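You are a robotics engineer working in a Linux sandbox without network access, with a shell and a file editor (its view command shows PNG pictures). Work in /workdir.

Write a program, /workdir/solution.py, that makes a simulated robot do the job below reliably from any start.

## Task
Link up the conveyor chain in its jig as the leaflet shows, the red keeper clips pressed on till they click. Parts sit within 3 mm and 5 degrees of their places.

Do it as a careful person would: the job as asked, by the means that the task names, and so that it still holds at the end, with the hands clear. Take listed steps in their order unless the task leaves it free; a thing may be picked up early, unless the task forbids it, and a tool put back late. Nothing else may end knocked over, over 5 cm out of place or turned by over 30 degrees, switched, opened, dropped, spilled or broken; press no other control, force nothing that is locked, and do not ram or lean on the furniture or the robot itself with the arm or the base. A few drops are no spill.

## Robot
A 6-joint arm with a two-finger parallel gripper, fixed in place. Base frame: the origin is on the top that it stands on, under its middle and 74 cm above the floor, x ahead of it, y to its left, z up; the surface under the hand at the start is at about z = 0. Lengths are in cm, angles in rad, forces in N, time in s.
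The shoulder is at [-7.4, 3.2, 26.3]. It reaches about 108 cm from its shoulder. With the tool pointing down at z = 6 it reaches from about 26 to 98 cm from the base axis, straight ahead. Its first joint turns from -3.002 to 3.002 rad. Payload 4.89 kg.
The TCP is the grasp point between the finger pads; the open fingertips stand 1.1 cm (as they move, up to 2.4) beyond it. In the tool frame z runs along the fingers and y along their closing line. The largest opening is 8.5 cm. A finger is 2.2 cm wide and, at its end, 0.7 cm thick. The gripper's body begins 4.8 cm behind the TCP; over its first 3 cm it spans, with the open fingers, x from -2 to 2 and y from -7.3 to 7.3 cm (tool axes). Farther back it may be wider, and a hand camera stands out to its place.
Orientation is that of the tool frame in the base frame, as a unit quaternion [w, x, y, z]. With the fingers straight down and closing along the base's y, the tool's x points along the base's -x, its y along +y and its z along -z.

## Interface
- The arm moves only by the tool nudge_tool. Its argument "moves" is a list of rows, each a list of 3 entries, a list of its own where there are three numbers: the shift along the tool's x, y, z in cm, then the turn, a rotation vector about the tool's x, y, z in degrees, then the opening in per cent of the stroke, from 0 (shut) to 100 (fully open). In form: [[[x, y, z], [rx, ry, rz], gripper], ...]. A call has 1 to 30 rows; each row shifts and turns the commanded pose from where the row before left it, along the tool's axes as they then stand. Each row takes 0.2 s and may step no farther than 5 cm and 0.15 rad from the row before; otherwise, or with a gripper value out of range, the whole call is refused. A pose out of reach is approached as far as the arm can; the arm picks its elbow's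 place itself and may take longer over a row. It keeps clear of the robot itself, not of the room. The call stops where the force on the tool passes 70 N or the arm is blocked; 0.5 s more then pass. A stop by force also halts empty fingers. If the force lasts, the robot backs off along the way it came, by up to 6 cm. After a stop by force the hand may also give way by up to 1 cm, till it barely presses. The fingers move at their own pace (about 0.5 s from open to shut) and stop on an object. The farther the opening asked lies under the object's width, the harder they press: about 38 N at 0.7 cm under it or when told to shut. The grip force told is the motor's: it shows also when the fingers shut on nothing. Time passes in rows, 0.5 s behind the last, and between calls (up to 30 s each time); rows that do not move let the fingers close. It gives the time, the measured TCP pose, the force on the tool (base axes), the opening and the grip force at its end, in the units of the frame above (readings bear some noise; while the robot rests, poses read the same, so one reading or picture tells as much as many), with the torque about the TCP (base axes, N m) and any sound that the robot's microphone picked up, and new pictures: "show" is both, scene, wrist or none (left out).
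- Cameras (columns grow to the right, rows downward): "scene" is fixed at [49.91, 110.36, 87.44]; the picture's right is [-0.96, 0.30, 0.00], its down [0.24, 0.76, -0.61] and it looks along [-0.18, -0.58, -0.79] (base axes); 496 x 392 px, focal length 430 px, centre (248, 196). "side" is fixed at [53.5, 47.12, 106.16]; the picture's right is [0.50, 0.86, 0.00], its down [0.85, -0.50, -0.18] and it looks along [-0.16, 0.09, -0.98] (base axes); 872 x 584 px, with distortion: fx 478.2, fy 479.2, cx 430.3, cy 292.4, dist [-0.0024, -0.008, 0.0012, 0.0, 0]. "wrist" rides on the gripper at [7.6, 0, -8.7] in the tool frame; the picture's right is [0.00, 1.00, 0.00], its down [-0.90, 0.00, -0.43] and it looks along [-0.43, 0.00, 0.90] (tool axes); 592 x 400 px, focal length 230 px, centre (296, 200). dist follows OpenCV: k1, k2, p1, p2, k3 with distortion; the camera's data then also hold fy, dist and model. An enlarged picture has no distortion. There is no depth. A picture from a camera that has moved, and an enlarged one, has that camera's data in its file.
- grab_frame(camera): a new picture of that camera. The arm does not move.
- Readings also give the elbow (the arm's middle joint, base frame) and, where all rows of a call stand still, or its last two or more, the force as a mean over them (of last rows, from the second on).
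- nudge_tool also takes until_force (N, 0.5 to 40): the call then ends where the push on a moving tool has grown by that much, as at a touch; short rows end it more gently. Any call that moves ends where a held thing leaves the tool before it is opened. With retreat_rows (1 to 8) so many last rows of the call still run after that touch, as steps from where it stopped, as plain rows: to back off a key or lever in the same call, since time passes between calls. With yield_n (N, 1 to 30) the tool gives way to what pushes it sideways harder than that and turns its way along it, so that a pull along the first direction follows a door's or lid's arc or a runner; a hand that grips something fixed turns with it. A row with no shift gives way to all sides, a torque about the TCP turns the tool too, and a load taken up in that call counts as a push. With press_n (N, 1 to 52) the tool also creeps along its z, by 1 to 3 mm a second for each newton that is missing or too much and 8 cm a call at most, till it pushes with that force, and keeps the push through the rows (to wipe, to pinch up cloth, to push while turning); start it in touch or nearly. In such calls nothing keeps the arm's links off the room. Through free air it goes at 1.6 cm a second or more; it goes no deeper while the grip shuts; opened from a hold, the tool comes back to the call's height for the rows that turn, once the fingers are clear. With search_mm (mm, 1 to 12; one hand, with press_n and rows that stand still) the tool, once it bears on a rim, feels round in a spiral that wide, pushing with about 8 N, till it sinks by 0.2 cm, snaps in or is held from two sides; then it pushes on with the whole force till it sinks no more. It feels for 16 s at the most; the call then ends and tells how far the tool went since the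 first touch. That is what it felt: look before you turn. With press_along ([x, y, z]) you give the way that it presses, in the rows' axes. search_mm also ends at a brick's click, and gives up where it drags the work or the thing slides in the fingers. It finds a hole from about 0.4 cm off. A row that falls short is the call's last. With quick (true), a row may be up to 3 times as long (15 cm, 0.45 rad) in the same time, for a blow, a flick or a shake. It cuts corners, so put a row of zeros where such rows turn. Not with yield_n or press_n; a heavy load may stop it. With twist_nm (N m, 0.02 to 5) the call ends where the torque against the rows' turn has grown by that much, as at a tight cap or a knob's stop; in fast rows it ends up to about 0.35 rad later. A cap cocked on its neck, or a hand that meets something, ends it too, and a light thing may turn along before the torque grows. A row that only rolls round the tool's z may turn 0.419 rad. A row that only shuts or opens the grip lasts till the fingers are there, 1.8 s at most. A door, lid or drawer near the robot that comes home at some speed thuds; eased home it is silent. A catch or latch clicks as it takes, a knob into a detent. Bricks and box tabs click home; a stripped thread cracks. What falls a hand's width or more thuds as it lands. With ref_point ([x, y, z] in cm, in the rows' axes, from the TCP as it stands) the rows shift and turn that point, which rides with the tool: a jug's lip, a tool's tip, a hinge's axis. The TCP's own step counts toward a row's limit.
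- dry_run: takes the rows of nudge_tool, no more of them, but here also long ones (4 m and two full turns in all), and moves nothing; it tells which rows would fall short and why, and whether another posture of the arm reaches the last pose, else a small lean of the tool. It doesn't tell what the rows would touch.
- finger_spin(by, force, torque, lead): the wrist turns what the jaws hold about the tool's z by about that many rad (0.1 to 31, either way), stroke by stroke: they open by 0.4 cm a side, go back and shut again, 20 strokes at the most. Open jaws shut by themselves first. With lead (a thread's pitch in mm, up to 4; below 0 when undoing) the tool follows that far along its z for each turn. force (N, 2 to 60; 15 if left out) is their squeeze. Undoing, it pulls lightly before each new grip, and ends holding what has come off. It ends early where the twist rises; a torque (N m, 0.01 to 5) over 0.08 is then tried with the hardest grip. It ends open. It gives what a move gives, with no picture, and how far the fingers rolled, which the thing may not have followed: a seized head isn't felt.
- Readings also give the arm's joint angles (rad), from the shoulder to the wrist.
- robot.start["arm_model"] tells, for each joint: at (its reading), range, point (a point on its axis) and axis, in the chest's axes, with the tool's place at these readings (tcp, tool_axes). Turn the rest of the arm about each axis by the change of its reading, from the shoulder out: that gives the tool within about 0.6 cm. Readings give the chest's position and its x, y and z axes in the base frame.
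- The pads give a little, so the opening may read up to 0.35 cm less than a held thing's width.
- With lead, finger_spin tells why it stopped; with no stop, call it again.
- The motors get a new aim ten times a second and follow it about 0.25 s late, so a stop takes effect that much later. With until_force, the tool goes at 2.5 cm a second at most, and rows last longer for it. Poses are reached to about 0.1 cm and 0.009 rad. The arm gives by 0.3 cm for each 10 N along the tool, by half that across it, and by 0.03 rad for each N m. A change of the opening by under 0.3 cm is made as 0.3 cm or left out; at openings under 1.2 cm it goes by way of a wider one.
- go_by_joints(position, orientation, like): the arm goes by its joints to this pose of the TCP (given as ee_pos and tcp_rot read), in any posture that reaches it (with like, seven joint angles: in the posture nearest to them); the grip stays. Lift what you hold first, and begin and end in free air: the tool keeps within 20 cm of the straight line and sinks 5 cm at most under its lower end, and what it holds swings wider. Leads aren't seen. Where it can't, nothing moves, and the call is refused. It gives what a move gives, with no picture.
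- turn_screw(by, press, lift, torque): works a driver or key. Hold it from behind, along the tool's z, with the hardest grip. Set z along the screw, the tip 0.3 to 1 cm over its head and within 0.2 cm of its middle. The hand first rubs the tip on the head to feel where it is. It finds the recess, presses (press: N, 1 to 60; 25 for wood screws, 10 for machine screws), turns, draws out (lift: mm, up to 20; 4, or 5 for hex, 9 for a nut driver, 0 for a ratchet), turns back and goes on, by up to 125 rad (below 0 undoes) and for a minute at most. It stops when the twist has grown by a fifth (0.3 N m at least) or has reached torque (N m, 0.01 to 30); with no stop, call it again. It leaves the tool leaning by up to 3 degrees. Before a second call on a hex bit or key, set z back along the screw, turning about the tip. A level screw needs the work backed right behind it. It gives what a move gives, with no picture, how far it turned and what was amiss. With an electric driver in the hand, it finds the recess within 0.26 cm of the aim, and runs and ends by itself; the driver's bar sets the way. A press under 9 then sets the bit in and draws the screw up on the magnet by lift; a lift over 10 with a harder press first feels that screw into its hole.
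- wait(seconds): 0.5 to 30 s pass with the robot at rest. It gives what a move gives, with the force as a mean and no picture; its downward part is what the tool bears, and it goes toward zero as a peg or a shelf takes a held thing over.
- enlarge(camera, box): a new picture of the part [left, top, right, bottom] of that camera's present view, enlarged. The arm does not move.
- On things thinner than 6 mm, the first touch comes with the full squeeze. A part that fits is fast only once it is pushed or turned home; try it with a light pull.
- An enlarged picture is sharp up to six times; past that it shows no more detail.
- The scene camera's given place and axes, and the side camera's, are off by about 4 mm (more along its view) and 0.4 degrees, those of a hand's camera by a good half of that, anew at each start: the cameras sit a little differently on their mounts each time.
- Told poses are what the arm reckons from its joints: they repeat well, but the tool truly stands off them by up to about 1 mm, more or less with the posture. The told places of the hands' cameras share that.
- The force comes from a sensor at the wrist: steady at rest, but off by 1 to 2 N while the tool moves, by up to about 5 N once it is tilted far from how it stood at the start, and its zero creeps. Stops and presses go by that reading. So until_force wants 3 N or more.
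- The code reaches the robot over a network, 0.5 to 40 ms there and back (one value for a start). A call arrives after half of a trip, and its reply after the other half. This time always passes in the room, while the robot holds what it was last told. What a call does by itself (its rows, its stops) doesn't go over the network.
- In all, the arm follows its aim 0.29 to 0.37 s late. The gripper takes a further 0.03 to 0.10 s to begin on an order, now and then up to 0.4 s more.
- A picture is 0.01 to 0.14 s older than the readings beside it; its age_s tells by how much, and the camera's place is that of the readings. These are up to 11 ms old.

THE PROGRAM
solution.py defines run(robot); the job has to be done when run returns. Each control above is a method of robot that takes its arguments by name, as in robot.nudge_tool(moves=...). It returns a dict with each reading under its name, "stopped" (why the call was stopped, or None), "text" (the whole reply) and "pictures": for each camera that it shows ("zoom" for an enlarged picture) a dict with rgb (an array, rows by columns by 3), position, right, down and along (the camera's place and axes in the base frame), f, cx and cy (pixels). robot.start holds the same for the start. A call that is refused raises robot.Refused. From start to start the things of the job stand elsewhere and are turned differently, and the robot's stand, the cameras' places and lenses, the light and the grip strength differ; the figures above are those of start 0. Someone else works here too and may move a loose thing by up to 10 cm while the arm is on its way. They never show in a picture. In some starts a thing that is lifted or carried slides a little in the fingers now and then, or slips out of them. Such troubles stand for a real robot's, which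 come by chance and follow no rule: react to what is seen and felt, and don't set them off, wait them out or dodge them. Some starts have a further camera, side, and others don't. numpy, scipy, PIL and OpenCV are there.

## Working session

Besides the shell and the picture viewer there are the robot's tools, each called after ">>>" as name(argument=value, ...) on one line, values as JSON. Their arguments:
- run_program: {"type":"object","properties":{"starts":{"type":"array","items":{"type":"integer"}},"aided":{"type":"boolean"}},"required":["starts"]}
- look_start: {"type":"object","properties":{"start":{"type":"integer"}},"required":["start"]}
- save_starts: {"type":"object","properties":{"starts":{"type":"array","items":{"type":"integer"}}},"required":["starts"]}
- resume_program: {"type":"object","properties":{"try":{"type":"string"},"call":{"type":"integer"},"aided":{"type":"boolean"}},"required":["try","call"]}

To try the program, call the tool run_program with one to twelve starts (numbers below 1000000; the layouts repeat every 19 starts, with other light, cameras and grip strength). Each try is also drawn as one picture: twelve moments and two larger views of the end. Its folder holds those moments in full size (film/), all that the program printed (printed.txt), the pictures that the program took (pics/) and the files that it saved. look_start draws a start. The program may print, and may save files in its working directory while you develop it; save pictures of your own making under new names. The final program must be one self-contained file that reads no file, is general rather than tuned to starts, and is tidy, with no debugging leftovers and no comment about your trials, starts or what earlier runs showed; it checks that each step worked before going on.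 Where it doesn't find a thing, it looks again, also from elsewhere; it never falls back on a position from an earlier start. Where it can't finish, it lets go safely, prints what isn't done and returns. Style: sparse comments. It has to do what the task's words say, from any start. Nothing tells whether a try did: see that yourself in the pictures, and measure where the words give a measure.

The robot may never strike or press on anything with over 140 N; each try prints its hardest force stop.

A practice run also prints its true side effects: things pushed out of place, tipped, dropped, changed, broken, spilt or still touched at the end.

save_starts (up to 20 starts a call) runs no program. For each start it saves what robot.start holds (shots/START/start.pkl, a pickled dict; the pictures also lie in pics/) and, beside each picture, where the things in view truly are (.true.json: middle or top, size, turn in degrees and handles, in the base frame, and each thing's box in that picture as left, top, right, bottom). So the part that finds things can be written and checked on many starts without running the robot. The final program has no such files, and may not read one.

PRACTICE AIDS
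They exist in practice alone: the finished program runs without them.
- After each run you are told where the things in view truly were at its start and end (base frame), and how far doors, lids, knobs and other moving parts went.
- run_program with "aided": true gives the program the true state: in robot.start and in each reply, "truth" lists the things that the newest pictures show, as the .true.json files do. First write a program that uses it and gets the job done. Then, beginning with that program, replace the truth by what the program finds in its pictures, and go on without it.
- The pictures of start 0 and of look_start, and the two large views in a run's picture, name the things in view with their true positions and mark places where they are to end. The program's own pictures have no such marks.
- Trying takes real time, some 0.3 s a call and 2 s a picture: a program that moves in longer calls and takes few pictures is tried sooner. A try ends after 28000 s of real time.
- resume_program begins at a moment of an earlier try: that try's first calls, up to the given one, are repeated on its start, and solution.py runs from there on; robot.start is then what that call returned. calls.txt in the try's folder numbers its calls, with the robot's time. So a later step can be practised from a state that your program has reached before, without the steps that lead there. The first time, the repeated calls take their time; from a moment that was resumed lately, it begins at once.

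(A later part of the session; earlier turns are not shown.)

>>> run_program(starts=[31,32,33,34,35,36,37,40,44,46], aided=true)

```text
start 31: the program ran to its end; ended at 406 s after 224 calls; force stops 0; side effects: none; picture: runs/016_start31/film.png
truly, at the start (base frame, cm): wide pin link middle [38.9, -23.4, 2.1], turned -160.0 degrees; wide side plate middle [44.5, 1.0, 1.4], turned 0.0 degrees; narrow pin link middle [33.6, -36.2, 2.1], turned 176.0 degrees; narrow side plate middle [54.8, 0.1, 1.4], turned 2.0 degrees; wide pin link middle [27.3, -0.6, 2.1], turned 68.0 degrees; wide side plate middle [65.5, 1.0, 1.4], turned 0.0 degrees; black roller link middle [82.7, -7.9, 1.2], turned -30.0 degrees; black roller link middle [59.6, -28.7, 1.2], turned -67.0 degrees; black roller link middle [89.0, -28.6, 1.2], turned -105.0 degrees; black roller link middle [69.0, -42.1, 1.2], turned -135.0 degrees; yellow vee carrier middle [35.0, 4.5, 1.2], turned 0.0 degrees; yellow vee carrier middle [79.7, -28.1, 1.2], turned -93.0 degrees; red keeper clip middle [58.6, -19.3, 0.5], turned 65.0 degrees; red keeper clip middle [48.2, -23.2, 0.5], turned 55.0 degrees; red keeper clip middle [68.6, -29.1, 0.5], turned -28.0 degrees; leaflet middle [51.2, 18.6, 13.3], turned -1.0 degrees
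truly, at the end (base frame, cm): wide pin link middle [44.9, -11.3, 2.9], turned -1.0 degrees; wide side plate middle [44.5, 1.0, 1.4], turned 0.0 degrees; narrow pin link middle [55.0, -12.5, 2.9], turned -179.0 degrees; narrow side plate middle [44.9, -11.9, 2.3], turned 107.0 degrees; wide pin link middle [65.2, -11.3, 2.9], turned 1.0 degrees; wide side plate middle [65.5, 1.0, 1.4], turned 0.0 degrees; black roller link middle [60.1, -12.5, 2.4], turned 0.0 degrees; black roller link middle [50.0, -12.6, 2.4], turned 0.0 degrees; black roller link middle [70.3, -12.5, 2.4], turned 180.0 degrees; black roller link middle [39.8, -12.5, 2.4], turned -180.0 degrees; yellow vee carrier middle [35.0, 4.5, 1.2], turned 0.0 degrees; yellow vee carrier middle [68.7, -21.1, 1.2], turned 72.0 degrees; red keeper clip middle [56.0, -15.3, 2.1], turned 112.0 degrees; red keeper clip middle [48.2, -23.2, 0.5], turned 55.0 degrees; red keeper clip middle [68.6, -29.1, 0.5], turned -28.0 degrees; leaflet middle [51.2, 18.6, 13.3], turned -1.0 degrees

start 32: the program crashed; ended at 91 s after 22 calls; force stops 0; side effects: none; picture: runs/016_start32/film.png
truly, at the start (base frame, cm): wide pin link middle [45.7, -44.6, 2.1], turned 22.0 degrees; wide side plate middle [44.2, -3.7, 1.4], turned -2.0 degrees; narrow pin link middle [35.2, 10.4, 2.1], turned -30.0 degrees; narrow side plate middle [55.1, -4.3, 1.4], turned 4.0 degrees; wide pin link middle [34.2, -5.0, 2.1], turned -130.0 degrees; wide side plate middle [65.5, -4.0, 1.4], turned 0.0 degrees; black roller link middle [80.9, -34.0, 1.2], turned -123.0 degrees; black roller link middle [72.6, 1.6, 1.2], turned 2.0 degrees; black roller link middle [84.5, -17.6, 1.2], turned 131.0 degrees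; black roller link middle [78.2, -8.3, 1.2], turned 0.0 degrees; yellow vee carrier middle [23.2, -4.7, 1.2], turned 102.0 degrees; yellow vee carrier middle [89.0, -4.0, 1.2], turned 94.0 degrees; red keeper clip middle [66.3, -24.3, 0.5], turned 8.0 degrees; red keeper clip middle [43.7, -28.4, 0.5], turned -164.0 degrees; red keeper clip middle [59.6, -39.0, 0.5], turned 110.0 degrees; leaflet middle [64.8, 15.6, 13.3], turned 1.0 degrees
truly, at the end (base frame, cm): wide pin link middle [45.7, -44.6, 2.1], turned 22.0 degrees; wide side plate middle [44.2, -3.7, 1.4], turned -2.0 degrees; narrow pin link middle [35.2, 10.4, 2.1], turned -30.0 degrees; narrow side plate middle [55.1, -4.3, 1.4], turned 4.0 degrees; wide pin link middle [34.2, -5.0, 2.1], turned -130.0 degrees; wide side plate middle [65.5, -4.0, 1.4], turned 0.0 degrees; black roller link middle [80.9, -34.0, 1.2], turned -123.0 degrees; black roller link middle [72.6, 1.6, 1.2], turned 2.0 degrees; black roller link middle [84.5, -17.6, 1.2], turned 131.0 degrees; black roller link middle [78.2, -8.3, 1.2], turned 0.0 degrees; yellow vee carrier middle [23.2, -4.7, 1.2], turned 102.0 degrees; yellow vee carrier middle [89.0, -4.0, 1.2], turned 94.0 degrees; red keeper clip middle [66.3, -24.3, 0.5], turned 8.0 degrees; red keeper clip middle [43.7, -28.4, 0.5], turned -164.0 degrees; red keeper clip middle [59.6, -39.0, 0.5], turned 110.0 degrees
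Traceback (most recent call last):
  File "solution.py", line 1473, in run
    Fitter(robot).work()
    ~~~~~~~~~~~~~~~~~~^^
  File "solution.py", line 1507, in _work
    self.find_jig(); arm.set_opening(0); self.calibrate(); self.survey()
                                                           ~~~~~~~~~~~^^
  File "solution.py", line 1176, in survey
    for _ in islice(self.explore(apply(self.bench.jig, (3, -4, 0)), 30, 38), 10):
             ~~~~~~^^^^^^^^^^^^^^^^^^^^^^^^^^^^^^^^^^^^^^^^^^^^^^^^^^^^^^^^^^^^^
  File "solution.py", line 1167, in explore
    if self.go_to_any([views[i]]):
       ~~~~~~~~~~~~~~^^^^^^^^^^^^
  File "solution.py", line 1115, in go_to_any
    self.travel(H)
    ~~~~~~~~~~~^^^
  File "solution.py", line 1102, in travel
    raise Stuck(stopped)
<run_path>.Stuck: stopped in row 16: the arm was blocked (upper arm on something outside); the commanded pose is now the measured one

start 33: the program ran to its end; ended at 557 s after 265 calls; force stops 0; side effects: none; picture: runs/016_start33/film.png
truly, at the start (base frame, cm): wide pin link middle [35.6, -1.0, 2.1], turned -23.0 degrees; wide side plate middle [60.8, -1.8, 1.4], turned -53.0 degrees; narrow pin link middle [43.9, -32.5, 2.1], turned -112.0 degrees; narrow side plate middle [67.0, -10.7, 1.4], turned -45.0 degrees; wide pin link middle [42.4, 8.2, 2.1], turned -18.0 degrees; wide side plate middle [75.3, -17.3, 1.4], turned -45.0 degrees; black roller link middle [48.5, -49.7, 1.2], turned 95.0 degrees; black roller link middle [85.3, -35.7, 1.2], turned 124.0 degrees; black roller link middle [66.0, -46.7, 1.2], turned -99.0 degrees; black roller link middle [96.7, -35.7, 1.2], turned 117.0 degrees; yellow vee carrier middle [53.1, 9.3, 1.2], turned -46.0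 degrees; yellow vee carrier middle [93.7, -25.3, 1.2], turned -175.0 degrees; red keeper clip middle [35.6, -24.9, 0.5], turned 134.0 degrees; red keeper clip middle [55.6, -43.1, 0.5], turned 166.0 degrees; red keeper clip middle [61.5, -35.4, 0.5], turned 78.0 degrees; leaflet middle [80.0, 5.2, 13.3], turned -45.0 degrees
truly, at the end (base frame, cm): wide pin link middle [66.3, -25.7, 2.9], turned -45.0 degrees; wide side plate middle [60.8, -1.8, 1.4], turned -53.0 degrees; narrow pin link middle [58.3, -19.4, 2.9], turned -45.0 degrees; narrow side plate middle [51.2, -12.0, 3.6], turned 64.0 degrees; wide pin link middle [52.0, -11.4, 2.9], turned -45.0 degrees; wide side plate middle [75.3, -17.3, 1.4], turned -45.0 degrees; black roller link middle [47.6, -8.7, 2.4], turned 135.0 degrees; black roller link middle [61.8, -23.0, 2.4], turned 135.0 degrees; black roller link middle [54.7, -15.9, 2.4], turned 135.0 degrees; black roller link middle [69.1, -30.2, 2.4], turned 135.0 degrees; yellow vee carrier middle [53.7, -9.7, 2.4], turned -45.0 degrees; yellow vee carrier middle [62.4, -30.9, 1.9], turned 157.0 degrees; red keeper clip middle [35.6, -24.9, 0.5], turned 134.0 degrees; red keeper clip middle [55.6, -43.1, 0.5], turned 166.0 degrees; red keeper clip middle [54.6, -23.2, 0.5], turned -73.0 degrees; leaflet middle [80.0, 5.2, 13.3], turned -45.0 degrees

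start 34: the program crashed; ended at 66 s after 21 calls; force stops 0; side effects: none; picture: runs/016_start34/film.png
truly, at the start (base frame, cm): wide pin link middle [38.5, -28.3, 2.1], turned 8.0 degrees; wide side plate middle [44.8, -3.3, 1.4], turned -2.0 degrees; narrow pin link middle [54.6, -29.0, 2.1], turned 150.0 degrees; narrow side plate middle [54.5, -4.8, 1.4], turned 0.0 degrees; wide pin link middle [23.4, -7.0, 2.1], turned 63.0 degrees; wide side plate middle [65.5, -4.0, 1.4], turned 0.0 degrees; black roller link middle [88.5, -31.4, 1.2], turned -74.0 degrees; black roller link middle [66.3, -36.3, 1.2], turned -138.0 degrees; black roller link middle [77.4, -30.7, 1.2], turned 137.0 degrees; black roller link middle [84.1, -16.6, 1.2], turned 64.0 degrees; yellow vee carrier middle [29.2, -18.1, 1.2], turned -13.0 degrees; yellow vee carrier middle [81.3, -8.3, 1.2], turned 8.0 degrees; red keeper clip middle [34.3, -38.0, 0.5], turned 107.0 degrees; red keeper clip middle [67.6, -24.4, 0.5], turned 54.0 degrees; red keeper clip middle [46.0, -28.4, 0.5], turned 90.0 degrees; leaflet middle [58.3, 13.8, 13.3], turned 3.0 degrees
truly, at the end (base frame, cm): wide pin link middle [38.5, -28.3, 2.1], turned 8.0 degrees; wide side plate middle [44.8, -3.3, 1.4], turned -2.0 degrees; narrow pin link middle [54.6, -29.0, 2.1], turned 150.0 degrees; narrow side plate middle [54.5, -4.8, 1.4], turned 0.0 degrees; wide pin link middle [23.4, -7.0, 2.1], turned 63.0 degrees; wide side plate middle [65.5, -4.0, 1.4], turned 0.0 degrees; black roller link middle [88.5, -31.4, 1.2], turned -74.0 degrees; black roller link middle [66.3, -36.3, 1.2], turned -138.0 degrees; black roller link middle [77.4, -30.7, 1.2], turned 137.0 degrees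; black roller link middle [84.1, -16.6, 1.2], turned 64.0 degrees; yellow vee carrier middle [29.2, -18.1, 1.2], turned -13.0 degrees; yellow vee carrier middle [81.3, -8.3, 1.2], turned 8.0 degrees; red keeper clip middle [34.3, -38.0, 0.5], turned 107.0 degrees; red keeper clip middle [67.6, -24.4, 0.5], turned 54.0 degrees; red keeper clip middle [46.0, -28.4, 0.5], turned 90.0 degrees; leaflet middle [58.3, 13.8, 13.3], turned 3.0 degrees
Traceback (most recent call last):
  File "solution.py", line 1473, in run
    Fitter(robot).work()
    ~~~~~~~~~~~~~~~~~~^^
  File "solution.py", line 1507, in _work
    self.find_jig(); arm.set_opening(0); self.calibrate(); self.survey()
                                                           ~~~~~~~~~~~^^
  File "solution.py", line 1176, in survey
    for _ in islice(self.explore(apply(self.bench.jig, (3, -4, 0)), 30, 38), 10):
             ~~~~~~^^^^^^^^^^^^^^^^^^^^^^^^^^^^^^^^^^^^^^^^^^^^^^^^^^^^^^^^^^^^^
  File "solution.py", line 1167, in explore
    if self.go_to_any([views[i]]):
       ~~~~~~~~~~~~~~^^^^^^^^^^^^
  File "solution.py", line 1115, in go_to_any
    self.travel(H)
    ~~~~~~~~~~~^^^
  File "solution.py", line 1102, in travel
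    raise Stuck(stopped)
<run_path>.Stuck: stopped in row 3: the arm was blocked (upper arm on something outside); the commanded pose is now the measured one

start 35: the program ran to its end; ended at 311 s after 152 calls; force stops 0; side effects: none; picture: runs/016_start35/film.png
truly, at the start (base frame, cm): wide pin link middle [82.5, -25.8, 2.1], turned -127.0 degrees; wide side plate middle [65.1, -40.7, 1.4], turned -176.0 degrees; narrow pin link middle [69.7, -16.8, 2.1], turned 142.0 degrees; narrow side plate middle [55.0, -39.8, 1.4], turned 180.0 degrees; wide pin link middle [82.2, -37.4, 2.1], turned -172.0 degrees; wide side plate middle [44.3, -41.7, 1.4], turned 175.0 degrees; black roller link middle [18.0, -41.3, 1.2], turned 93.0 degrees; black roller link middle [44.4, -17.9, 1.2], turned -144.0 degrees; black roller link middle [29.0, -21.9, 1.2], turned 105.0 degrees; black roller link middle [32.3, -40.4, 1.2], turned -158.0 degrees; yellow vee carrier middle [76.0, -52.2, 1.2], turned -76.0 degrees; yellow vee carrier middle [24.4, -32.2, 1.2], turned 40.0 degrees; red keeper clip middle [59.9, -13.7, 0.5], turned -3.0 degrees; red keeper clip middle [28.4, -10.1, 0.5], turned -27.0 degrees; red keeper clip middle [74.4, -8.5, 0.5], turned 36.0 degrees
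truly, at the end (base frame, cm): wide pin link middle [54.2, -28.7, 3.8], turned 113.0 degrees; wide side plate middle [65.1, -40.7, 1.4], turned -176.0 degrees; narrow pin link middle [55.0, -27.5, 2.9], turned 0.0 degrees; narrow side plate middle [55.0, -39.8, 1.4], turned 180.0 degrees; wide pin link middle [65.2, -28.7, 2.9], turned -180.0 degrees; wide side plate middle [44.3, -41.7, 1.4], turned 175.0 degrees; black roller link middle [18.0, -41.3, 1.2], turned 93.0 degrees; black roller link middle [47.9, -24.9, 2.4], turned -67.0 degrees; black roller link middle [29.0, -21.9, 1.2], turned 105.0 degrees; black roller link middle [32.3, -40.4, 1.2], turned -158.0 degrees; yellow vee carrier middle [65.3, -25.5, 3.6], turned 99.0 degrees; yellow vee carrier middle [24.4, -32.2, 1.2], turned 40.0 degrees; red keeper clip middle [59.9, -13.7, 0.5], turned -3.0 degrees; red keeper clip middle [28.4, -10.1, 0.5], turned -27.0 degrees; red keeper clip middle [74.4, -8.5, 0.5], turned 36.0 degrees; leaflet middle [48.3, -60.8, 13.3], turned 179.0 degrees
wide pin link: stopped in row 6: the held thing left the tool; the commanded pose is now t
wide pin link: stopped in row 6: the held thing left the tool; the commanded pose is now t

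start 36: the program ran to its end; ended at 357 s after 176 calls; force stops 0; side effects: none; picture: runs/016_start36/film.png
truly, at the start (base frame, cm): wide pin link middle [20.3, 34.3, 2.1], turned -146.0 degrees; wide side plate middle [-1.0, 44.0, 1.4], turned 91.0 degrees; narrow pin link middle [24.0, 20.6, 2.1], turned -71.0 degrees; narrow side plate middle [0.4, 54.6, 1.4], turned 91.0 degrees; wide pin link middle [8.3, 26.7, 2.1], turned -109.0 degrees; wide side plate middle [-1.2, 65.2, 1.4], turned 91.0 degrees; black roller link middle [33.6, 74.5, 1.2], turned -132.0 degrees; black roller link middle [23.8, 75.6, 1.2], turned 161.0 degrees; black roller link middle [22.7, 91.4, 1.2], turned 144.0 degrees; black roller link middle [3.1, 88.3, 1.2], turned -140.0 degrees; yellow vee carrier middle [-3.3, 26.6, 1.2], turned 131.0 degrees; yellow vee carrier middle [-7.2, 83.9, 1.2], turned 45.0 degrees; red keeper clip middle [38.0, 49.4, 0.5], turned 96.0 degrees; red keeper clip middle [24.8, 53.8, 0.5], turned -102.0 degrees; red keeper clip middle [-1.4, 74.3, 0.5], turned 15.0 degrees; leaflet middle [-20.3, 49.8, 13.3], turned 91.0 degrees
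truly, at the end (base frame, cm): wide pin link middle [11.3, 44.8, 2.9], turned 90.0 degrees; wide side plate middle [-1.0, 44.0, 1.4], turned 91.0 degrees; narrow pin link middle [12.5, 55.0, 2.9], turned -90.0 degrees; narrow side plate middle [8.2, 52.8, 1.4], turned 119.0 degrees; wide pin link middle [11.3, 65.1, 2.9], turned 89.0 degrees; wide side plate middle [-1.2, 65.2, 1.4], turned 91.0 degrees; black roller link middle [33.6, 74.5, 1.2], turned -132.0 degrees; black roller link middle [20.0, 43.8, 1.2], turned -99.0 degrees; black roller link middle [22.7, 91.4, 1.2], turned 144.0 degrees; black roller link middle [3.1, 88.3, 1.2], turned -140.0 degrees; yellow vee carrier middle [-3.3, 26.6, 1.2], turned 131.0 degrees; yellow vee carrier middle [14.7, 66.1, 3.6], turned 33.0 degrees; red keeper clip middle [38.0, 49.4, 0.5], turned 96.0 degrees; red keeper clip middle [24.8, 53.8, 0.5], turned -102.0 degrees; red keeper clip middle [-1.4, 74.3, 0.5], turned 15.0 degrees; leaflet middle [-20.3, 49.8, 13.3], turned 91.0 degrees

start 37: the program crashed; ended at 87 s after 29 calls; force stops 0; side effects: none; picture: runs/016_start37/film.png
truly, at the start (base frame, cm): wide pin link middle [22.1, -26.4, 2.1], turned -9.0 degrees; wide side plate middle [41.6, -44.4, 1.4], turned -96.0 degrees; narrow pin link middle [8.3, -41.8, 2.1], turned -130.0 degrees; narrow side plate middle [41.4, -55.2, 1.4], turned -87.0 degrees; wide pin link middle [8.2, -28.7, 2.1], turned -84.0 degrees; wide side plate middle [40.8, -65.0, 1.4], turned -87.0 degrees; black roller link middle [19.2, -84.2, 1.2], turned -72.0 degrees; black roller link middle [23.1, -94.2, 1.2], turned -79.0 degrees; black roller link middle [16.7, -70.1, 1.2], turned -50.0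 degrees; black roller link middle [35.0, -95.5, 1.2], turned 53.0 degrees; yellow vee carrier middle [38.7, -20.9, 1.2], turned -81.0 degrees; yellow vee carrier middle [47.9, -81.2, 1.2], turned -171.0 degrees; red keeper clip middle [15.9, -60.7, 0.5], turned -126.0 degrees; red keeper clip middle [19.9, -47.1, 0.5], turned -81.0 degrees; red keeper clip middle [34.1, -84.2, 0.5], turned -38.0 degrees
truly, at the end (base frame, cm): wide pin link middle [22.1, -26.4, 2.1], turned -9.0 degrees; wide side plate middle [41.6, -44.4, 1.4], turned -96.0 degrees; narrow pin link middle [7.7, -41.5, 2.1], turned -127.0 degrees; narrow side plate middle [41.4, -55.2, 1.4], turned -87.0 degrees; wide pin link middle [8.2, -28.7, 2.1], turned -84.0 degrees; wide side plate middle [40.8, -65.0, 1.4], turned -87.0 degrees; black roller link middle [19.2, -84.2, 1.2], turned -72.0 degrees; black roller link middle [23.1, -94.2, 1.2], turned -79.0 degrees; black roller link middle [16.7, -70.1, 1.2], turned -50.0 degrees; black roller link middle [35.0, -95.5, 1.2], turned 53.0 degrees; yellow vee carrier middle [38.7, -20.9, 1.2], turned -81.0 degrees; yellow vee carrier middle [47.9, -81.2, 1.2], turned -171.0 degrees; red keeper clip middle [15.9, -60.7, 0.5], turned -126.0 degrees; red keeper clip middle [19.9, -47.1, 0.5], turned -81.0 degrees; red keeper clip middle [34.1, -84.2, 0.5], turned -38.0 degrees
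narrow pin link: stopped in row 6: the held thing left the tool; the commanded pose is now
narrow pin link: no narrow pin link found that can be picked up
Traceback (most recent call last):
  File "solution.py", line 1473, in run
    Fitter(robot).work()
    ~~~~~~~~~~~~~~~~~~^^
  File "solution.py", line 1513, in _work
    self.carry_out(step)
    ~~~~~~~~~~~~~~^^^^^^
  File "solution.py", line 1447, in carry_out
    grasp = self.approach(step)
  File "solution.py", line 1270, in approach
    raise Stuck(f"no {step.kind.name} found that can be picked up")
<run_path>.Stuck: no narrow pin link found that can be picked up

start 40: the program ran to its end; ended at 524 s after 255 calls; force stops 0; side effects: none; picture: runs/016_start40/film.png
truly, at the start (base frame, cm): wide pin link middle [46.1, -31.8, 2.1], turned 110.0 degrees; wide side plate middle [44.5, 1.0, 1.4], turned 0.0 degrees; narrow pin link middle [20.6, -3.7, 2.1], turned 60.0 degrees; narrow side plate middle [56.5, -0.5, 1.4], turned -1.0 degrees; wide pin link middle [29.0, -5.8, 2.1], turned -106.0 degrees; wide side plate middle [65.5, 1.0, 1.4], turned 0.0 degrees; black roller link middle [69.1, -29.7, 1.2], turned -18.0 degrees; black roller link middle [60.2, -23.5, 1.2], turned -70.0 degrees; black roller link middle [91.0, -12.9, 1.2], turned 124.0 degrees; black roller link middle [93.2, 4.1, 1.2], turned -17.0 degrees; yellow vee carrier middle [43.7, -20.7, 1.2], turned 66.0 degrees; yellow vee carrier middle [85.2, -3.5, 1.2], turned -102.0 degrees; red keeper clip middle [34.7, -18.2, 0.5], turned -24.0 degrees; red keeper clip middle [71.2, -22.1, 0.5], turned -9.0 degrees; red keeper clip middle [70.6, -38.8, 0.5], turned -148.0 degrees; leaflet middle [63.4,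 17.2, 13.3], turned -1.0 degrees
truly, at the end (base frame, cm): wide pin link middle [44.9, -11.2, 2.9], turned 0.0 degrees; wide side plate middle [44.5, 1.0, 1.4], turned 0.0 degrees; narrow pin link middle [55.0, -12.5, 2.9], turned -1.0 degrees; narrow side plate middle [43.1, -10.4, 2.3], turned 179.0 degrees; wide pin link middle [65.2, -11.3, 2.9], turned 1.0 degrees; wide side plate middle [65.5, 1.0, 1.4], turned 0.0 degrees; black roller link middle [60.0, -12.5, 2.4], turned 0.0 degrees; black roller link middle [49.9, -12.5, 2.4], turned -180.0 degrees; black roller link middle [39.8, -12.5, 2.4], turned -180.0 degrees; black roller link middle [70.3, -12.5, 2.4], turned 0.0 degrees; yellow vee carrier middle [60.5, -4.0, 1.8], turned 2.0 degrees; yellow vee carrier middle [85.2, -3.5, 1.2], turned -102.0 degrees; red keeper clip middle [34.7, -18.2, 0.5], turned -24.0 degrees; red keeper clip middle [66.1, -19.6, 0.5], turned 21.0 degrees; red keeper clip middle [70.6, -38.8, 0.5], turned -148.0 degrees; leaflet middle [63.4, 17.2, 13.3], turned -1.0 degrees

start 44: the program crashed; ended at 82 s after 19 calls; force stops 0; side effects: pressed on wally- with the arm or base; picture: runs/016_start44/film.png
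truly, at the start (base frame, cm): wide pin link middle [32.3, -30.9, 2.1], turned -92.0 degrees; wide side plate middle [44.5, 1.0, 1.4], turned 0.0 degrees; narrow pin link middle [38.1, -23.6, 2.1], turned -96.0 degrees; narrow side plate middle [53.5, 1.6, 1.4], turned 2.0 degrees; wide pin link middle [28.3, -7.8, 2.1], turned -119.0 degrees; wide side plate middle [65.5, 1.0, 1.4], turned 0.0 degrees; black roller link middle [80.0, -31.6, 1.2], turned -115.0 degrees; black roller link middle [77.4, -21.3, 1.2], turned -11.0 degrees; black roller link middle [88.4, -16.3, 1.2], turned 4.0 degrees; black roller link middle [86.3, -1.4, 1.2], turned -64.0 degrees; yellow vee carrier middle [32.4, 4.0, 1.2], turned -156.0 degrees; yellow vee carrier middle [85.2, 10.5, 1.2], turned 36.0 degrees; red keeper clip middle [65.3, -34.1, 0.5], turned 83.0 degrees; red keeper clip middle [74.5, 0.5, 0.5], turned 121.0 degrees; red keeper clip middle [47.3, -25.8, 0.5], turned 162.0 degrees; leaflet middle [51.4, 21.1, 13.3], turned 0.0 degrees
truly, at the end (base frame, cm): wide pin link middle [32.3, -30.9, 2.1], turned -92.0 degrees; wide side plate middle [44.5, 1.0, 1.4], turned 0.0 degrees; narrow pin link middle [38.1, -23.6, 2.1], turned -96.0 degrees; narrow side plate middle [53.5, 1.6, 1.4], turned 2.0 degrees; wide pin link middle [28.3, -7.8, 2.1], turned -119.0 degrees; wide side plate middle [65.5, 1.0, 1.4], turned 0.0 degrees; black roller link middle [80.0, -31.6, 1.2], turned -115.0 degrees; black roller link middle [77.4, -21.3, 1.2], turned -11.0 degrees; black roller link middle [88.4, -16.3, 1.2], turned 4.0 degrees; black roller link middle [86.3, -1.4, 1.2], turned -64.0 degrees; yellow vee carrier middle [32.4, 4.0, 1.2], turned -156.0 degrees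; yellow vee carrier middle [85.2, 10.5, 1.2], turned 36.0 degrees; red keeper clip middle [65.3, -34.1, 0.5], turned 83.0 degrees; red keeper clip middle [74.5, 0.5, 0.5], turned 121.0 degrees; red keeper clip middle [47.3, -25.8, 0.5], turned 162.0 degrees
Traceback (most recent call last):
  File "solution.py", line 1473, in run
    Fitter(robot).work()
    ~~~~~~~~~~~~~~~~~~^^
  File "solution.py", line 1507, in _work
    self.find_jig(); arm.set_opening(0); self.calibrate(); self.survey()
                                                           ~~~~~~~~~~~^^
  File "solution.py", line 1176, in survey
    for _ in islice(self.explore(apply(self.bench.jig, (3, -4, 0)), 30, 38), 10):
             ~~~~~~^^^^^^^^^^^^^^^^^^^^^^^^^^^^^^^^^^^^^^^^^^^^^^^^^^^^^^^^^^^^^
  File "solution.py", line 1167, in explore
    if self.go_to_any([views[i]]):
       ~~~~~~~~~~~~~~^^^^^^^^^^^^
  File "solution.py", line 1115, in go_to_any
    self.travel(H)
    ~~~~~~~~~~~^^^
  File "solution.py", line 1102, in travel
    raise Stuck(stopped)
<run_path>.Stuck: stopped in row 24: the arm was blocked; the commanded pose is now the measured one

start 46: the program ran to its end; ended at 660 s after 323 calls; force stops 0; side effects: none; picture: runs/016_start46/film.png
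truly, at the start (base frame, cm): wide pin link middle [42.0, 7.4, 2.1], turned 120.0 degrees; wide side plate middle [60.5, -2.5, 1.4], turned -45.0 degrees; narrow pin link middle [35.5, -0.9, 2.1], turned 12.0 degrees; narrow side plate middle [67.1, -8.5, 1.4], turned -43.0 degrees; wide pin link middle [50.3, 18.0, 2.1], turned 126.0 degrees; wide side plate middle [75.3, -17.3, 1.4], turned -45.0 degrees; black roller link middle [76.6, -55.2, 1.2], turned -131.0 degrees; black roller link middle [44.8, -37.0, 1.2], turned -143.0 degrees; black roller link middle [63.0, -49.9, 1.2], turned -127.0 degrees; black roller link middle [89.9, -35.0, 1.2], turned 10.0 degrees; yellow vee carrier middle [53.8, 5.7, 1.2], turned -43.0 degrees; yellow vee carrier middle [76.3, -43.2, 1.2], turned -40.0 degrees; red keeper clip middle [52.1, -30.1, 0.5], turned 128.0 degrees; red keeper clip middle [43.7, -22.1, 0.5], turned -47.0 degrees; red keeper clip middle [60.0, -43.7, 0.5], turned -98.0 degrees
truly, at the end (base frame, cm): wide pin link middle [52.0, -11.4, 2.9], turned -45.0 degrees; wide side plate middle [51.9, -11.4, 3.8], turned -45.0 degrees; narrow pin link middle [58.3, -19.5, 2.9], turned 135.0 degrees; narrow side plate middle [58.3, -19.4, 3.8], turned 135.0 degrees; wide pin link middle [66.4, -25.8, 2.9], turned -45.0 degrees; wide side plate middle [66.3, -25.8, 3.8], turned -45.0 degrees; black roller link middle [69.1, -30.2, 2.4], turned -45.0 degrees; black roller link middle [54.7, -15.9, 2.4], turned 135.0 degrees; black roller link middle [61.9, -23.0, 2.4], turned -45.0 degrees; black roller link middle [47.5, -8.7, 2.4], turned -46.0 degrees; yellow vee carrier middle [53.7, -9.7, 2.4], turned -45.0 degrees; yellow vee carrier middle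 [68.1, -24.1, 2.4], turned -45.0 degrees; red keeper clip middle [53.3, -8.9, 4.3], turned -45.0 degrees; red keeper clip middle [56.1, -25.2, 0.5], turned -13.0 degrees; red keeper clip middle [60.8, -31.7, 0.5], turned -22.0 degrees; leaflet middle [80.7, 2.8, 13.3], turned -47.0 degrees
```

```bash
cd /workdir; ls; wc -l src/*; cat build.py; cat src/a_geom.py src/b_parts.py
```

```text
build.py
dev.py
exp1.py
exp2.py
exp3.py
fake.py
fit2.py
fitgeom.py
lib0.py
log.txt
mont.py
old
pics
runs
shots
show.sh
solution.py
src
start0
t1.py
t10.py
t11.py
t12.py
t13.py
t14.py
t15.py
t16.py
t17.py
t18.py
t19.py
t2.py
t20.py
t21.py
t22.py
t3.py
t4.py
t5.py
t6.py
t7.py
t8.py
t9.py
tmp
util.py
  193 src/a_geom.py
  173 src/b_parts.py
  211 src/c_pic.py
  146 src/d_find.py
  207 src/e_arm.py
   95 src/f_bench.py
  448 src/g_job.py
   30 src/z_debug.py
 1503 total
import glob,sys,re
final='final' in sys.argv
out=''
for f in sorted(glob.glob('/workdir/src/[a-z]_*.py')):
    if final and 'z_debug' in f: continue
    s=open(f).read()
    if final: s=''.join(l for l in s.splitlines(True) if '#DBG' not in l)
    out+=s
for f in sys.argv[1:]:
    if f.endswith('.py'): out+='\n'+open(f).read()
compile(out,'solution.py','exec')
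open('/workdir/solution.py','w').write(out)
print(out.count('\n'),'lines')
"""Links up the carrier chain in its jig, in the leaflet's order.

Lengths are in cm, angles in rad, forces in N. A pose is a 4 x 4 matrix.
The frames of the jig and of every part have x along the chain, y toward the
carriers and z up, with the origin on the chain's line, on the underside.
"""
from collections import namedtuple
from copy import copy
from functools import lru_cache
from itertools import islice

import cv2
import numpy as np
from scipy import ndimage
from scipy.spatial import ConvexHull
from scipy.spatial.transform import Rotation

PITCH = 5.08
HALF = PITCH / 2
STUD = (1.2, 2.7)
JIG_TOP = 1.2
POCKET_FLOOR = 0.8
UP = np.array([0.0, 0.0, 1.0])


# ---------------------------------------------------------------- poses

def pose(x=0.0, y=0.0, z=0.0, yaw=0.0):
    T = np.eye(4)
    T[:2, :2] = [[np.cos(yaw), -np.sin(yaw)], [np.sin(yaw), np.cos(yaw)]]
    T[:3, 3] = x, y, z
    return T


def turned(rotvec, shift=(0, 0, 0)):
    T = np.eye(4)
    T[:3, :3] = Rotation.from_rotvec(rotvec).as_matrix()
    T[:3, 3] = shift
    return T


def inv(T):
    return np.linalg.inv(T)


def apply(T, points):
    return np.asarray(points, float) @ T[:3, :3].T + T[:3, 3]


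def rotvec_of(T):
    return Rotation.from_matrix(T[:3, :3]).as_rotvec()


def yaw_of(T):
    return np.arctan2(T[1, 0] - T[0, 1], T[0, 0] + T[1, 1])


def tilt_of(T):
    return np.arccos(np.clip(T[2, 2], -1, 1))


def wrap(angle, period=2 * np.pi):
    return (angle + period / 2) % period - period / 2


def norm(v):
    return np.linalg.norm(v, axis=-1)


def raised(T, dz):
    return pose(z=dz) @ T


# ---------------------------------------------------------------- shapes

def hull_of(circles, n=48):
    a = (np.arange(n) + 0.5) * 2 * np.pi / n
    unit = np.stack([np.cos(a), np.sin(a)], 1) / np.cos(np.pi / n) ** 0.5
    points = np.vstack([unit * r + (x, y) for x, y, r in circles])
    return points[ConvexHull(points).vertices]


def box(x0, x1, y0, y1):
    return np.array([(x0, y0), (x1, y0), (x1, y1), (x0, y1)], float)


def prism(polygon, z0, z1):
    """A convex solid as the rows (normal, offset) of its faces."""
    polygon = np.asarray(polygon, float)
    polygon = polygon[::2] if len(polygon) > 30 else polygon
    side = ConvexHull(polygon).equations
    return np.vstack([np.insert(side, 2, 0.0, 1), [0, 0, 1, -z1], [0, 0, -1, z0]])


def hidden(points, eye, solids, skin=0.03):
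    """Which points have a solid between them and the eye."""
    out = np.zeros(len(points), bool)
    for faces in solids:
        height = faces[:, :3] @ points.T + faces[:, 3:] + skin
        above = (faces[:, :3] @ eye + faces[:, 3] + skin)[:, None]
        some = np.flatnonzero(~out & (height[above[:, 0] > 0] <= 0).all(0))
        height = height[:, some]
        t = height / (height - above + 1e-12)
        out[some] = np.where(height > 0, t, 0).max(0) < np.where(above > 0, t, 1).min(0)
    return out


def moved(solids, T):
    return [faces @ inv(T) for faces in solids]


class Shape:
    """The edges of a thing, and the solids that may hide them."""

    def __init__(self, step=0.12):
        self.step = step
        self.points, self.tangents, self.probes = np.zeros((3, 0, 3))
        self.solids, self.rounds = [], []
        self.corners = np.zeros((0, 3))

    def edge(self, path, closed=True, seen_at=None):
        path = np.asarray(path, float)
        if closed:
            path = np.vstack([path, path[:1]])
        run = np.r_[0, np.cumsum(norm(np.diff(path, axis=0)))]
        n = max(2, int(round(run[-1] / self.step)))
        s = (np.arange(n) + 0.5) * run[-1] / n
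        i = np.searchsorted(run, s) - 1
        tangents = (path[i + 1] - path[i]) / (run[i + 1] - run[i])[:, None]
        points = path[i] + tangents * (s - run[i])[:, None]
        probes = points.copy()
        if seen_at is not None:
            probes[:, 2] = seen_at
        self.points = np.vstack([self.points, points])
        self.tangents = np.vstack([self.tangents, tangents])
        self.probes = np.vstack([self.probes, probes])

    def loop(self, polygon, z, seen_at=None):
        self.edge(np.c_[polygon, np.full(len(polygon), z)], seen_at=seen_at)

    def solid(self, polygon, z0, z1):
        self.solids.append(prism(polygon, z0, z1))
        for z in z0, z1:
            self.corners = np.vstack([self.corners, np.c_[polygon, np.full(len(polygon), z)]])

    def slab(self, polygon, z0, z1):
        self.solid(polygon, z0, z1)
        self.loop(polygon, z0)
        self.loop(polygon, z1)

    def hole(self, x, y, bore, mouth, height):
        for z, inward in (height, -0.12), (0.0, 0.12):
            self.loop(hull_of([(x, y, mouth)]), z)
            self.loop(hull_of([(x, y, bore)]), z + inward, seen_at=z)

    def cylinder(self, x, y, r, z0, z1):
        self.solid(hull_of([(x, y, r)], 24), z0, z1)
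        self.rounds.append((x, y, r, z0, z1))

    def pin(self, x, y, r, z0, z1, chamfer):
        self.cylinder(x, y, r, z0, z1 - chamfer)
        self.loop(hull_of([(x, y, r)]), z1 - chamfer)
        self.loop(hull_of([(x, y, r - chamfer)]), z1)

    def add(self, other, T):
        self.points = np.vstack([self.points, apply(T, other.points)])
        self.probes = np.vstack([self.probes, apply(T, other.probes)])
        self.tangents = np.vstack([self.tangents, other.tangents @ T[:3, :3].T])
        self.corners = np.vstack([self.corners, apply(T, other.corners)])
        self.solids += moved(other.solids, T)
        for x, y, r, z0, z1 in other.rounds:
            self.rounds.append((*apply(T, (x, y, 0))[:2], r, z0 + T[2, 3], z1 + T[2, 3]))

    @property
    def middle(self):
        return (self.corners.min(0) + self.corners.max(0)) / 2

    def view(self, eye, blockers=()):
        """Edge points and their tangents as seen from the eye, all in the shape's frame."""
        points, tangents, probes = [self.points], [self.tangents], [self.probes]
        for x, y, r, z0, z1 in self.rounds:
            d = eye[:2] - (x, y)
            if norm(d) > 2 * r:
                zs = np.arange(z0 + self.step, z1 - self.step / 2, self.step)
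                for side in -1, 1:
                    a = np.arctan2(d[1], d[0]) + side * np.arccos(r / norm(d))
                    line = np.c_[np.tile((x + r * np.cos(a), y + r * np.sin(a)), (len(zs), 1)), zs]
                    points.append(line)
                    probes.append(line)
                    tangents.append(np.tile(UP, (len(zs), 1)))
        points, tangents, probes = map(np.vstack, (points, tangents, probes))
        seen = ~hidden(probes, eye, list(self.solids) + list(blockers))
        return points[seen], tangents[seen]


def plate_outline(wide, r=1.145):
    ears = [(x * 1.6, 2.9, 0.695) for x in (-1, 1)] if wide else []
    return hull_of([(-HALF, 0, r), (HALF, 0, r)] + ears)


def pin_link(wide):
    shape = Shape()
    shape.slab(plate_outline(wide), 0, 0.4)
    for x in -1, 1:
        shape.pin(x * HALF, 0, 0.395, 0.4, 4.22, 0.12)
        if wide:
            shape.pin(x * STUD[0], STUD[1], 0.3, 0.4, 3.32, 0.12)
    return shape


def side_plate(wide):
    shape = Shape()
    shape.slab(plate_outline(wide), 0, 0.4)
    for x in -1, 1:
        shape.hole(x * HALF, 0, 0.427, 0.49, 0.4)
        if wide:
            shape.hole(x * STUD[0], STUD[1], 0.335, 0.4, 0.4)
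    return shape


def roller_link():
    shape = Shape()
    shape.slab(plate_outline(False), 0, 0.4)
    shape.slab(plate_outline(False), 2.0, 2.4)
    for x in -HALF, HALF:
        shape.hole(x, 0, 0.438, 0.516, 2.4)
        shape.cylinder(x, 0, 1.43, 0.46, 1.94)
        for z in 0.46, 1.94:
            shape.loop(hull_of([(x, 0, 1.43)]), z)
    return shape


def vee_carrier():
    shape = Shape()
    outline = np.array([(-2.4, 1.7), (2.4, 1.7), (2.4, 5.69), (2, 5.69), (0, 3.7),
                        (-2, 5.69), (-2.4, 5.69)])
    shape.loop(outline, 0)
    shape.loop(outline, 2.3)
    shape.solid(box(-2.4, 2.4, 1.7, 3.7), 0, 2.3)
    for x in -1, 1:
        shape.solid(np.array([(0, 3.6), (2.4, 3.6), (2.4, 5.69), (2, 5.69), (0, 3.7)]) * (x, 1), 0, 2.3)
        shape.hole(x * STUD[0], STUD[1], 0.326, 0.434, 2.3)
    for x, y in outline:
        shape.edge([(x, y, 0), (x, y, 2.3)], closed=False)
    return shape


def keeper_clip():
    shape = Shape()
    shape.slab(plate_outline(False, 0.885), 0, 0.9)
    for x in -HALF, HALF:
        shape.hole(x, 0, 0.413, 0.515, 0.9)
    return shape


JIG_OUTLINE = box(-20.51, 20.51, -3.21, 6.84)
RACK_OUTLINE = box(-15, 15, 10.5, 17)
RACK_SLOTS = (-10.5, 0, 10.5)
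RAIL_EDGE = 1.36


def jig_shape():
    shape = Shape(0.2)
    shape.solid(JIG_OUTLINE, 0, JIG_TOP)
    shape.loop(JIG_OUTLINE, JIG_TOP)
    for x, far in (-2 * PITCH, 3.667), (0, 1.217), (2 * PITCH, 3.667):
        shape.loop(box(x - 3.764, x + 3.764, -1.217, far), JIG_TOP)
    for x in -1, 1:
        shape.pin(x * 3.5 * PITCH, 0, 0.395, JIG_TOP, 2.6, 0.1)
        shape.loop(hull_of([(x * 19.2, 5.52, 0.45)]), 1.32)
    return shape


JIG = jig_shape()


def leaflet_shape():
    """The leaning board; the origin is the middle of its lower edge."""
    shape = Shape(0.5)
    face = turned([np.radians(60), 0, 0], (0, 0.1, 0.5))
    shape.edge(apply(face, np.c_[box(-21, 21, 0, 30), np.zeros(4)]))
    for x in -10.1, 0, 10.1:
        shape.edge(apply(face, [(x, 0.75, 0), (x, 27, 0)]), closed=False)
    for v in 13.9, 27:
        shape.edge(apply(face, [(-20.2, v, 0), (20.2, v, 0)]), closed=False)
    shape.corners = np.array([(x, y, z) for x in (-21, 21) for y, z in
                              ((0, 0), (0, 0.5), (15.1, 26.6), (15.8, 26.6), (19.4, 0))])
    return shape


def hull_solid(points):
    return np.unique(np.round(ConvexHull(points).equations, 4), axis=0)


LEAFLET = leaflet_shape()
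LEAFLET_SOLID = hull_solid(LEAFLET.corners)
STAND_SOLIDS = [prism(box(-12.5, 15.3, -21.3, 13.4), 6, 10.2), prism(hull_of([(6, 0, 9.5)], 12), 0, 6),
                prism(hull_of([(6, 0, 7.8)], 12), 10, 33), prism(hull_of([(-9, -16, 4.5)], 8), 10, 90)]
WALL = prism(box(-200, 200, 45, 90), -10, 200)


def rack_shape():
    shape = Shape(0.2)
    shape.slab(RACK_OUTLINE, 0, 0.3)
    for x in RACK_SLOTS:
        for side in -1, 1:
            shape.slab(box(x + side * 0.6, x + side * RAIL_EDGE, 10.75, 16.8), 0.3, 1.2)
    return shape


RACK = rack_shape()

# A grip: the hand's place and turn on the part, the width between the pads, the height of the
# fingertips over the underside, and its cost. Parts are only fitted in grips that cost under 1.
Grip = namedtuple("Grip", "x y yaw width height cost")
# face: y and z of a plain spot on top of the part.
Kind = namedtuple("Kind", "name shape colour face symmetric grips")
ACROSS, LENGTHWISE = 0.0, np.pi / 2


def pin_grips():
    by_one_pin = [Grip(x, 0, a, 0.8, 0.9, 2.0) for x in (-HALF, HALF)
                  for a in np.radians(np.arange(0, 180, 15))]
    return [Grip(0, 0, LENGTHWISE, 5.87, 0.9, 0)] + by_one_pin


def shifted_grips(y, width, height, reach):
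    return [Grip(x, y, ACROSS, width, height, 0.5 * abs(x)) for x in np.linspace(-reach, reach, 5)]


WIDE_LINK = Kind("wide pin link", pin_link(True), "steel", (0, 0.4), False, pin_grips())
NARROW_LINK = Kind("narrow pin link", pin_link(False), "steel", (0, 0.4), True, pin_grips())
ROLLER = Kind("roller link", roller_link(), "black", (0, 2.4), True,
              shifted_grips(0, 2.29, 0.2, 0.3) + [Grip(0, 0, LENGTHWISE, 7.94, 0.5, 3.0)]
              + [Grip(x, 0, a, 2.86, 0.3, 2.0) for x in (-HALF, HALF)
                 for a in np.radians([-45, -30, -15, 0, 15, 30, 45])])
CARRIER = Kind("vee carrier", vee_carrier(), "yellow", (2.7, 2.3), False,
               [Grip(0, y, LENGTHWISE, 4.8, 0.5, abs(y - 3.5)) for y in (3.5, 3.0, 4.2)]
               + [Grip(x, 3.7, ACROSS, 4.0, 0.5, 2.0) for x in (-1.8, 1.8)])
WIDE_PLATE = Kind("wide side plate", side_plate(True), "steel", (0, 0.4), False,
                  shifted_grips(1.225, 4.74, 0.05, 0.5) + [Grip(0, 0, LENGTHWISE, 7.37, 0.05, 3.0)])
NARROW_PLATE = Kind("narrow side plate", side_plate(False), "steel", (0, 0.4), True,
                    shifted_grips(0, 2.29, 0.05, 1.0) + [Grip(0, 0, LENGTHWISE, 7.37, 0.05, 3.0)])
CLIP = Kind("keeper clip", keeper_clip(), "red", (0, 0.9), True,
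            shifted_grips(0, 1.77, 0.2, 0.8) + [Grip(0, 0, LENGTHWISE, 6.85, 0.15, 3.0)]
            + [Grip(x, 0, ACROSS, 1.77, z, 1.5 + z) for x in (-2.4, -1.6, 0, 1.6, 2.4) for z in (0.2, 0.45)])
PLATES = [WIDE_PLATE, NARROW_PLATE]
KINDS = [WIDE_LINK, NARROW_LINK, ROLLER, CARRIER, *PLATES, CLIP]

# The leaflet's steps 2 to 6: part, place along the chain in pitches, height of its underside,
# and the height of the pins or the rim that it has to pass.
Step = namedtuple("Step", "kind pitches seat entry")
STEPS = (
    [Step(NARROW_LINK if n == 0 else WIDE_LINK, n, POCKET_FLOOR, JIG_TOP) for n in (0, -2, 2)]
    + [Step(ROLLER, n, 1.2, 5.02) for n in (-1, 1, -3, 3)]
    + [Step(CARRIER, n, 1.2, 4.12) for n in (-2, 2)]
    + [Step(NARROW_PLATE if n == 0 else WIDE_PLATE, n, 3.6, 5.02) for n in (0, -2, 2)]
    + [Step(CLIP, n, 4.0, 5.02) for n in (0, -2, 2)])


class Part:
    def __init__(self, kind, T, detail=0.0):
        self.kind, self.T, self.detail = kind, T, detail
        self.centre = apply(T, kind.shape.middle)
        self.solids = moved(kind.shape.solids, T)
        self.foot = apply(T, kind.shape.corners)[:, 2].min()
```

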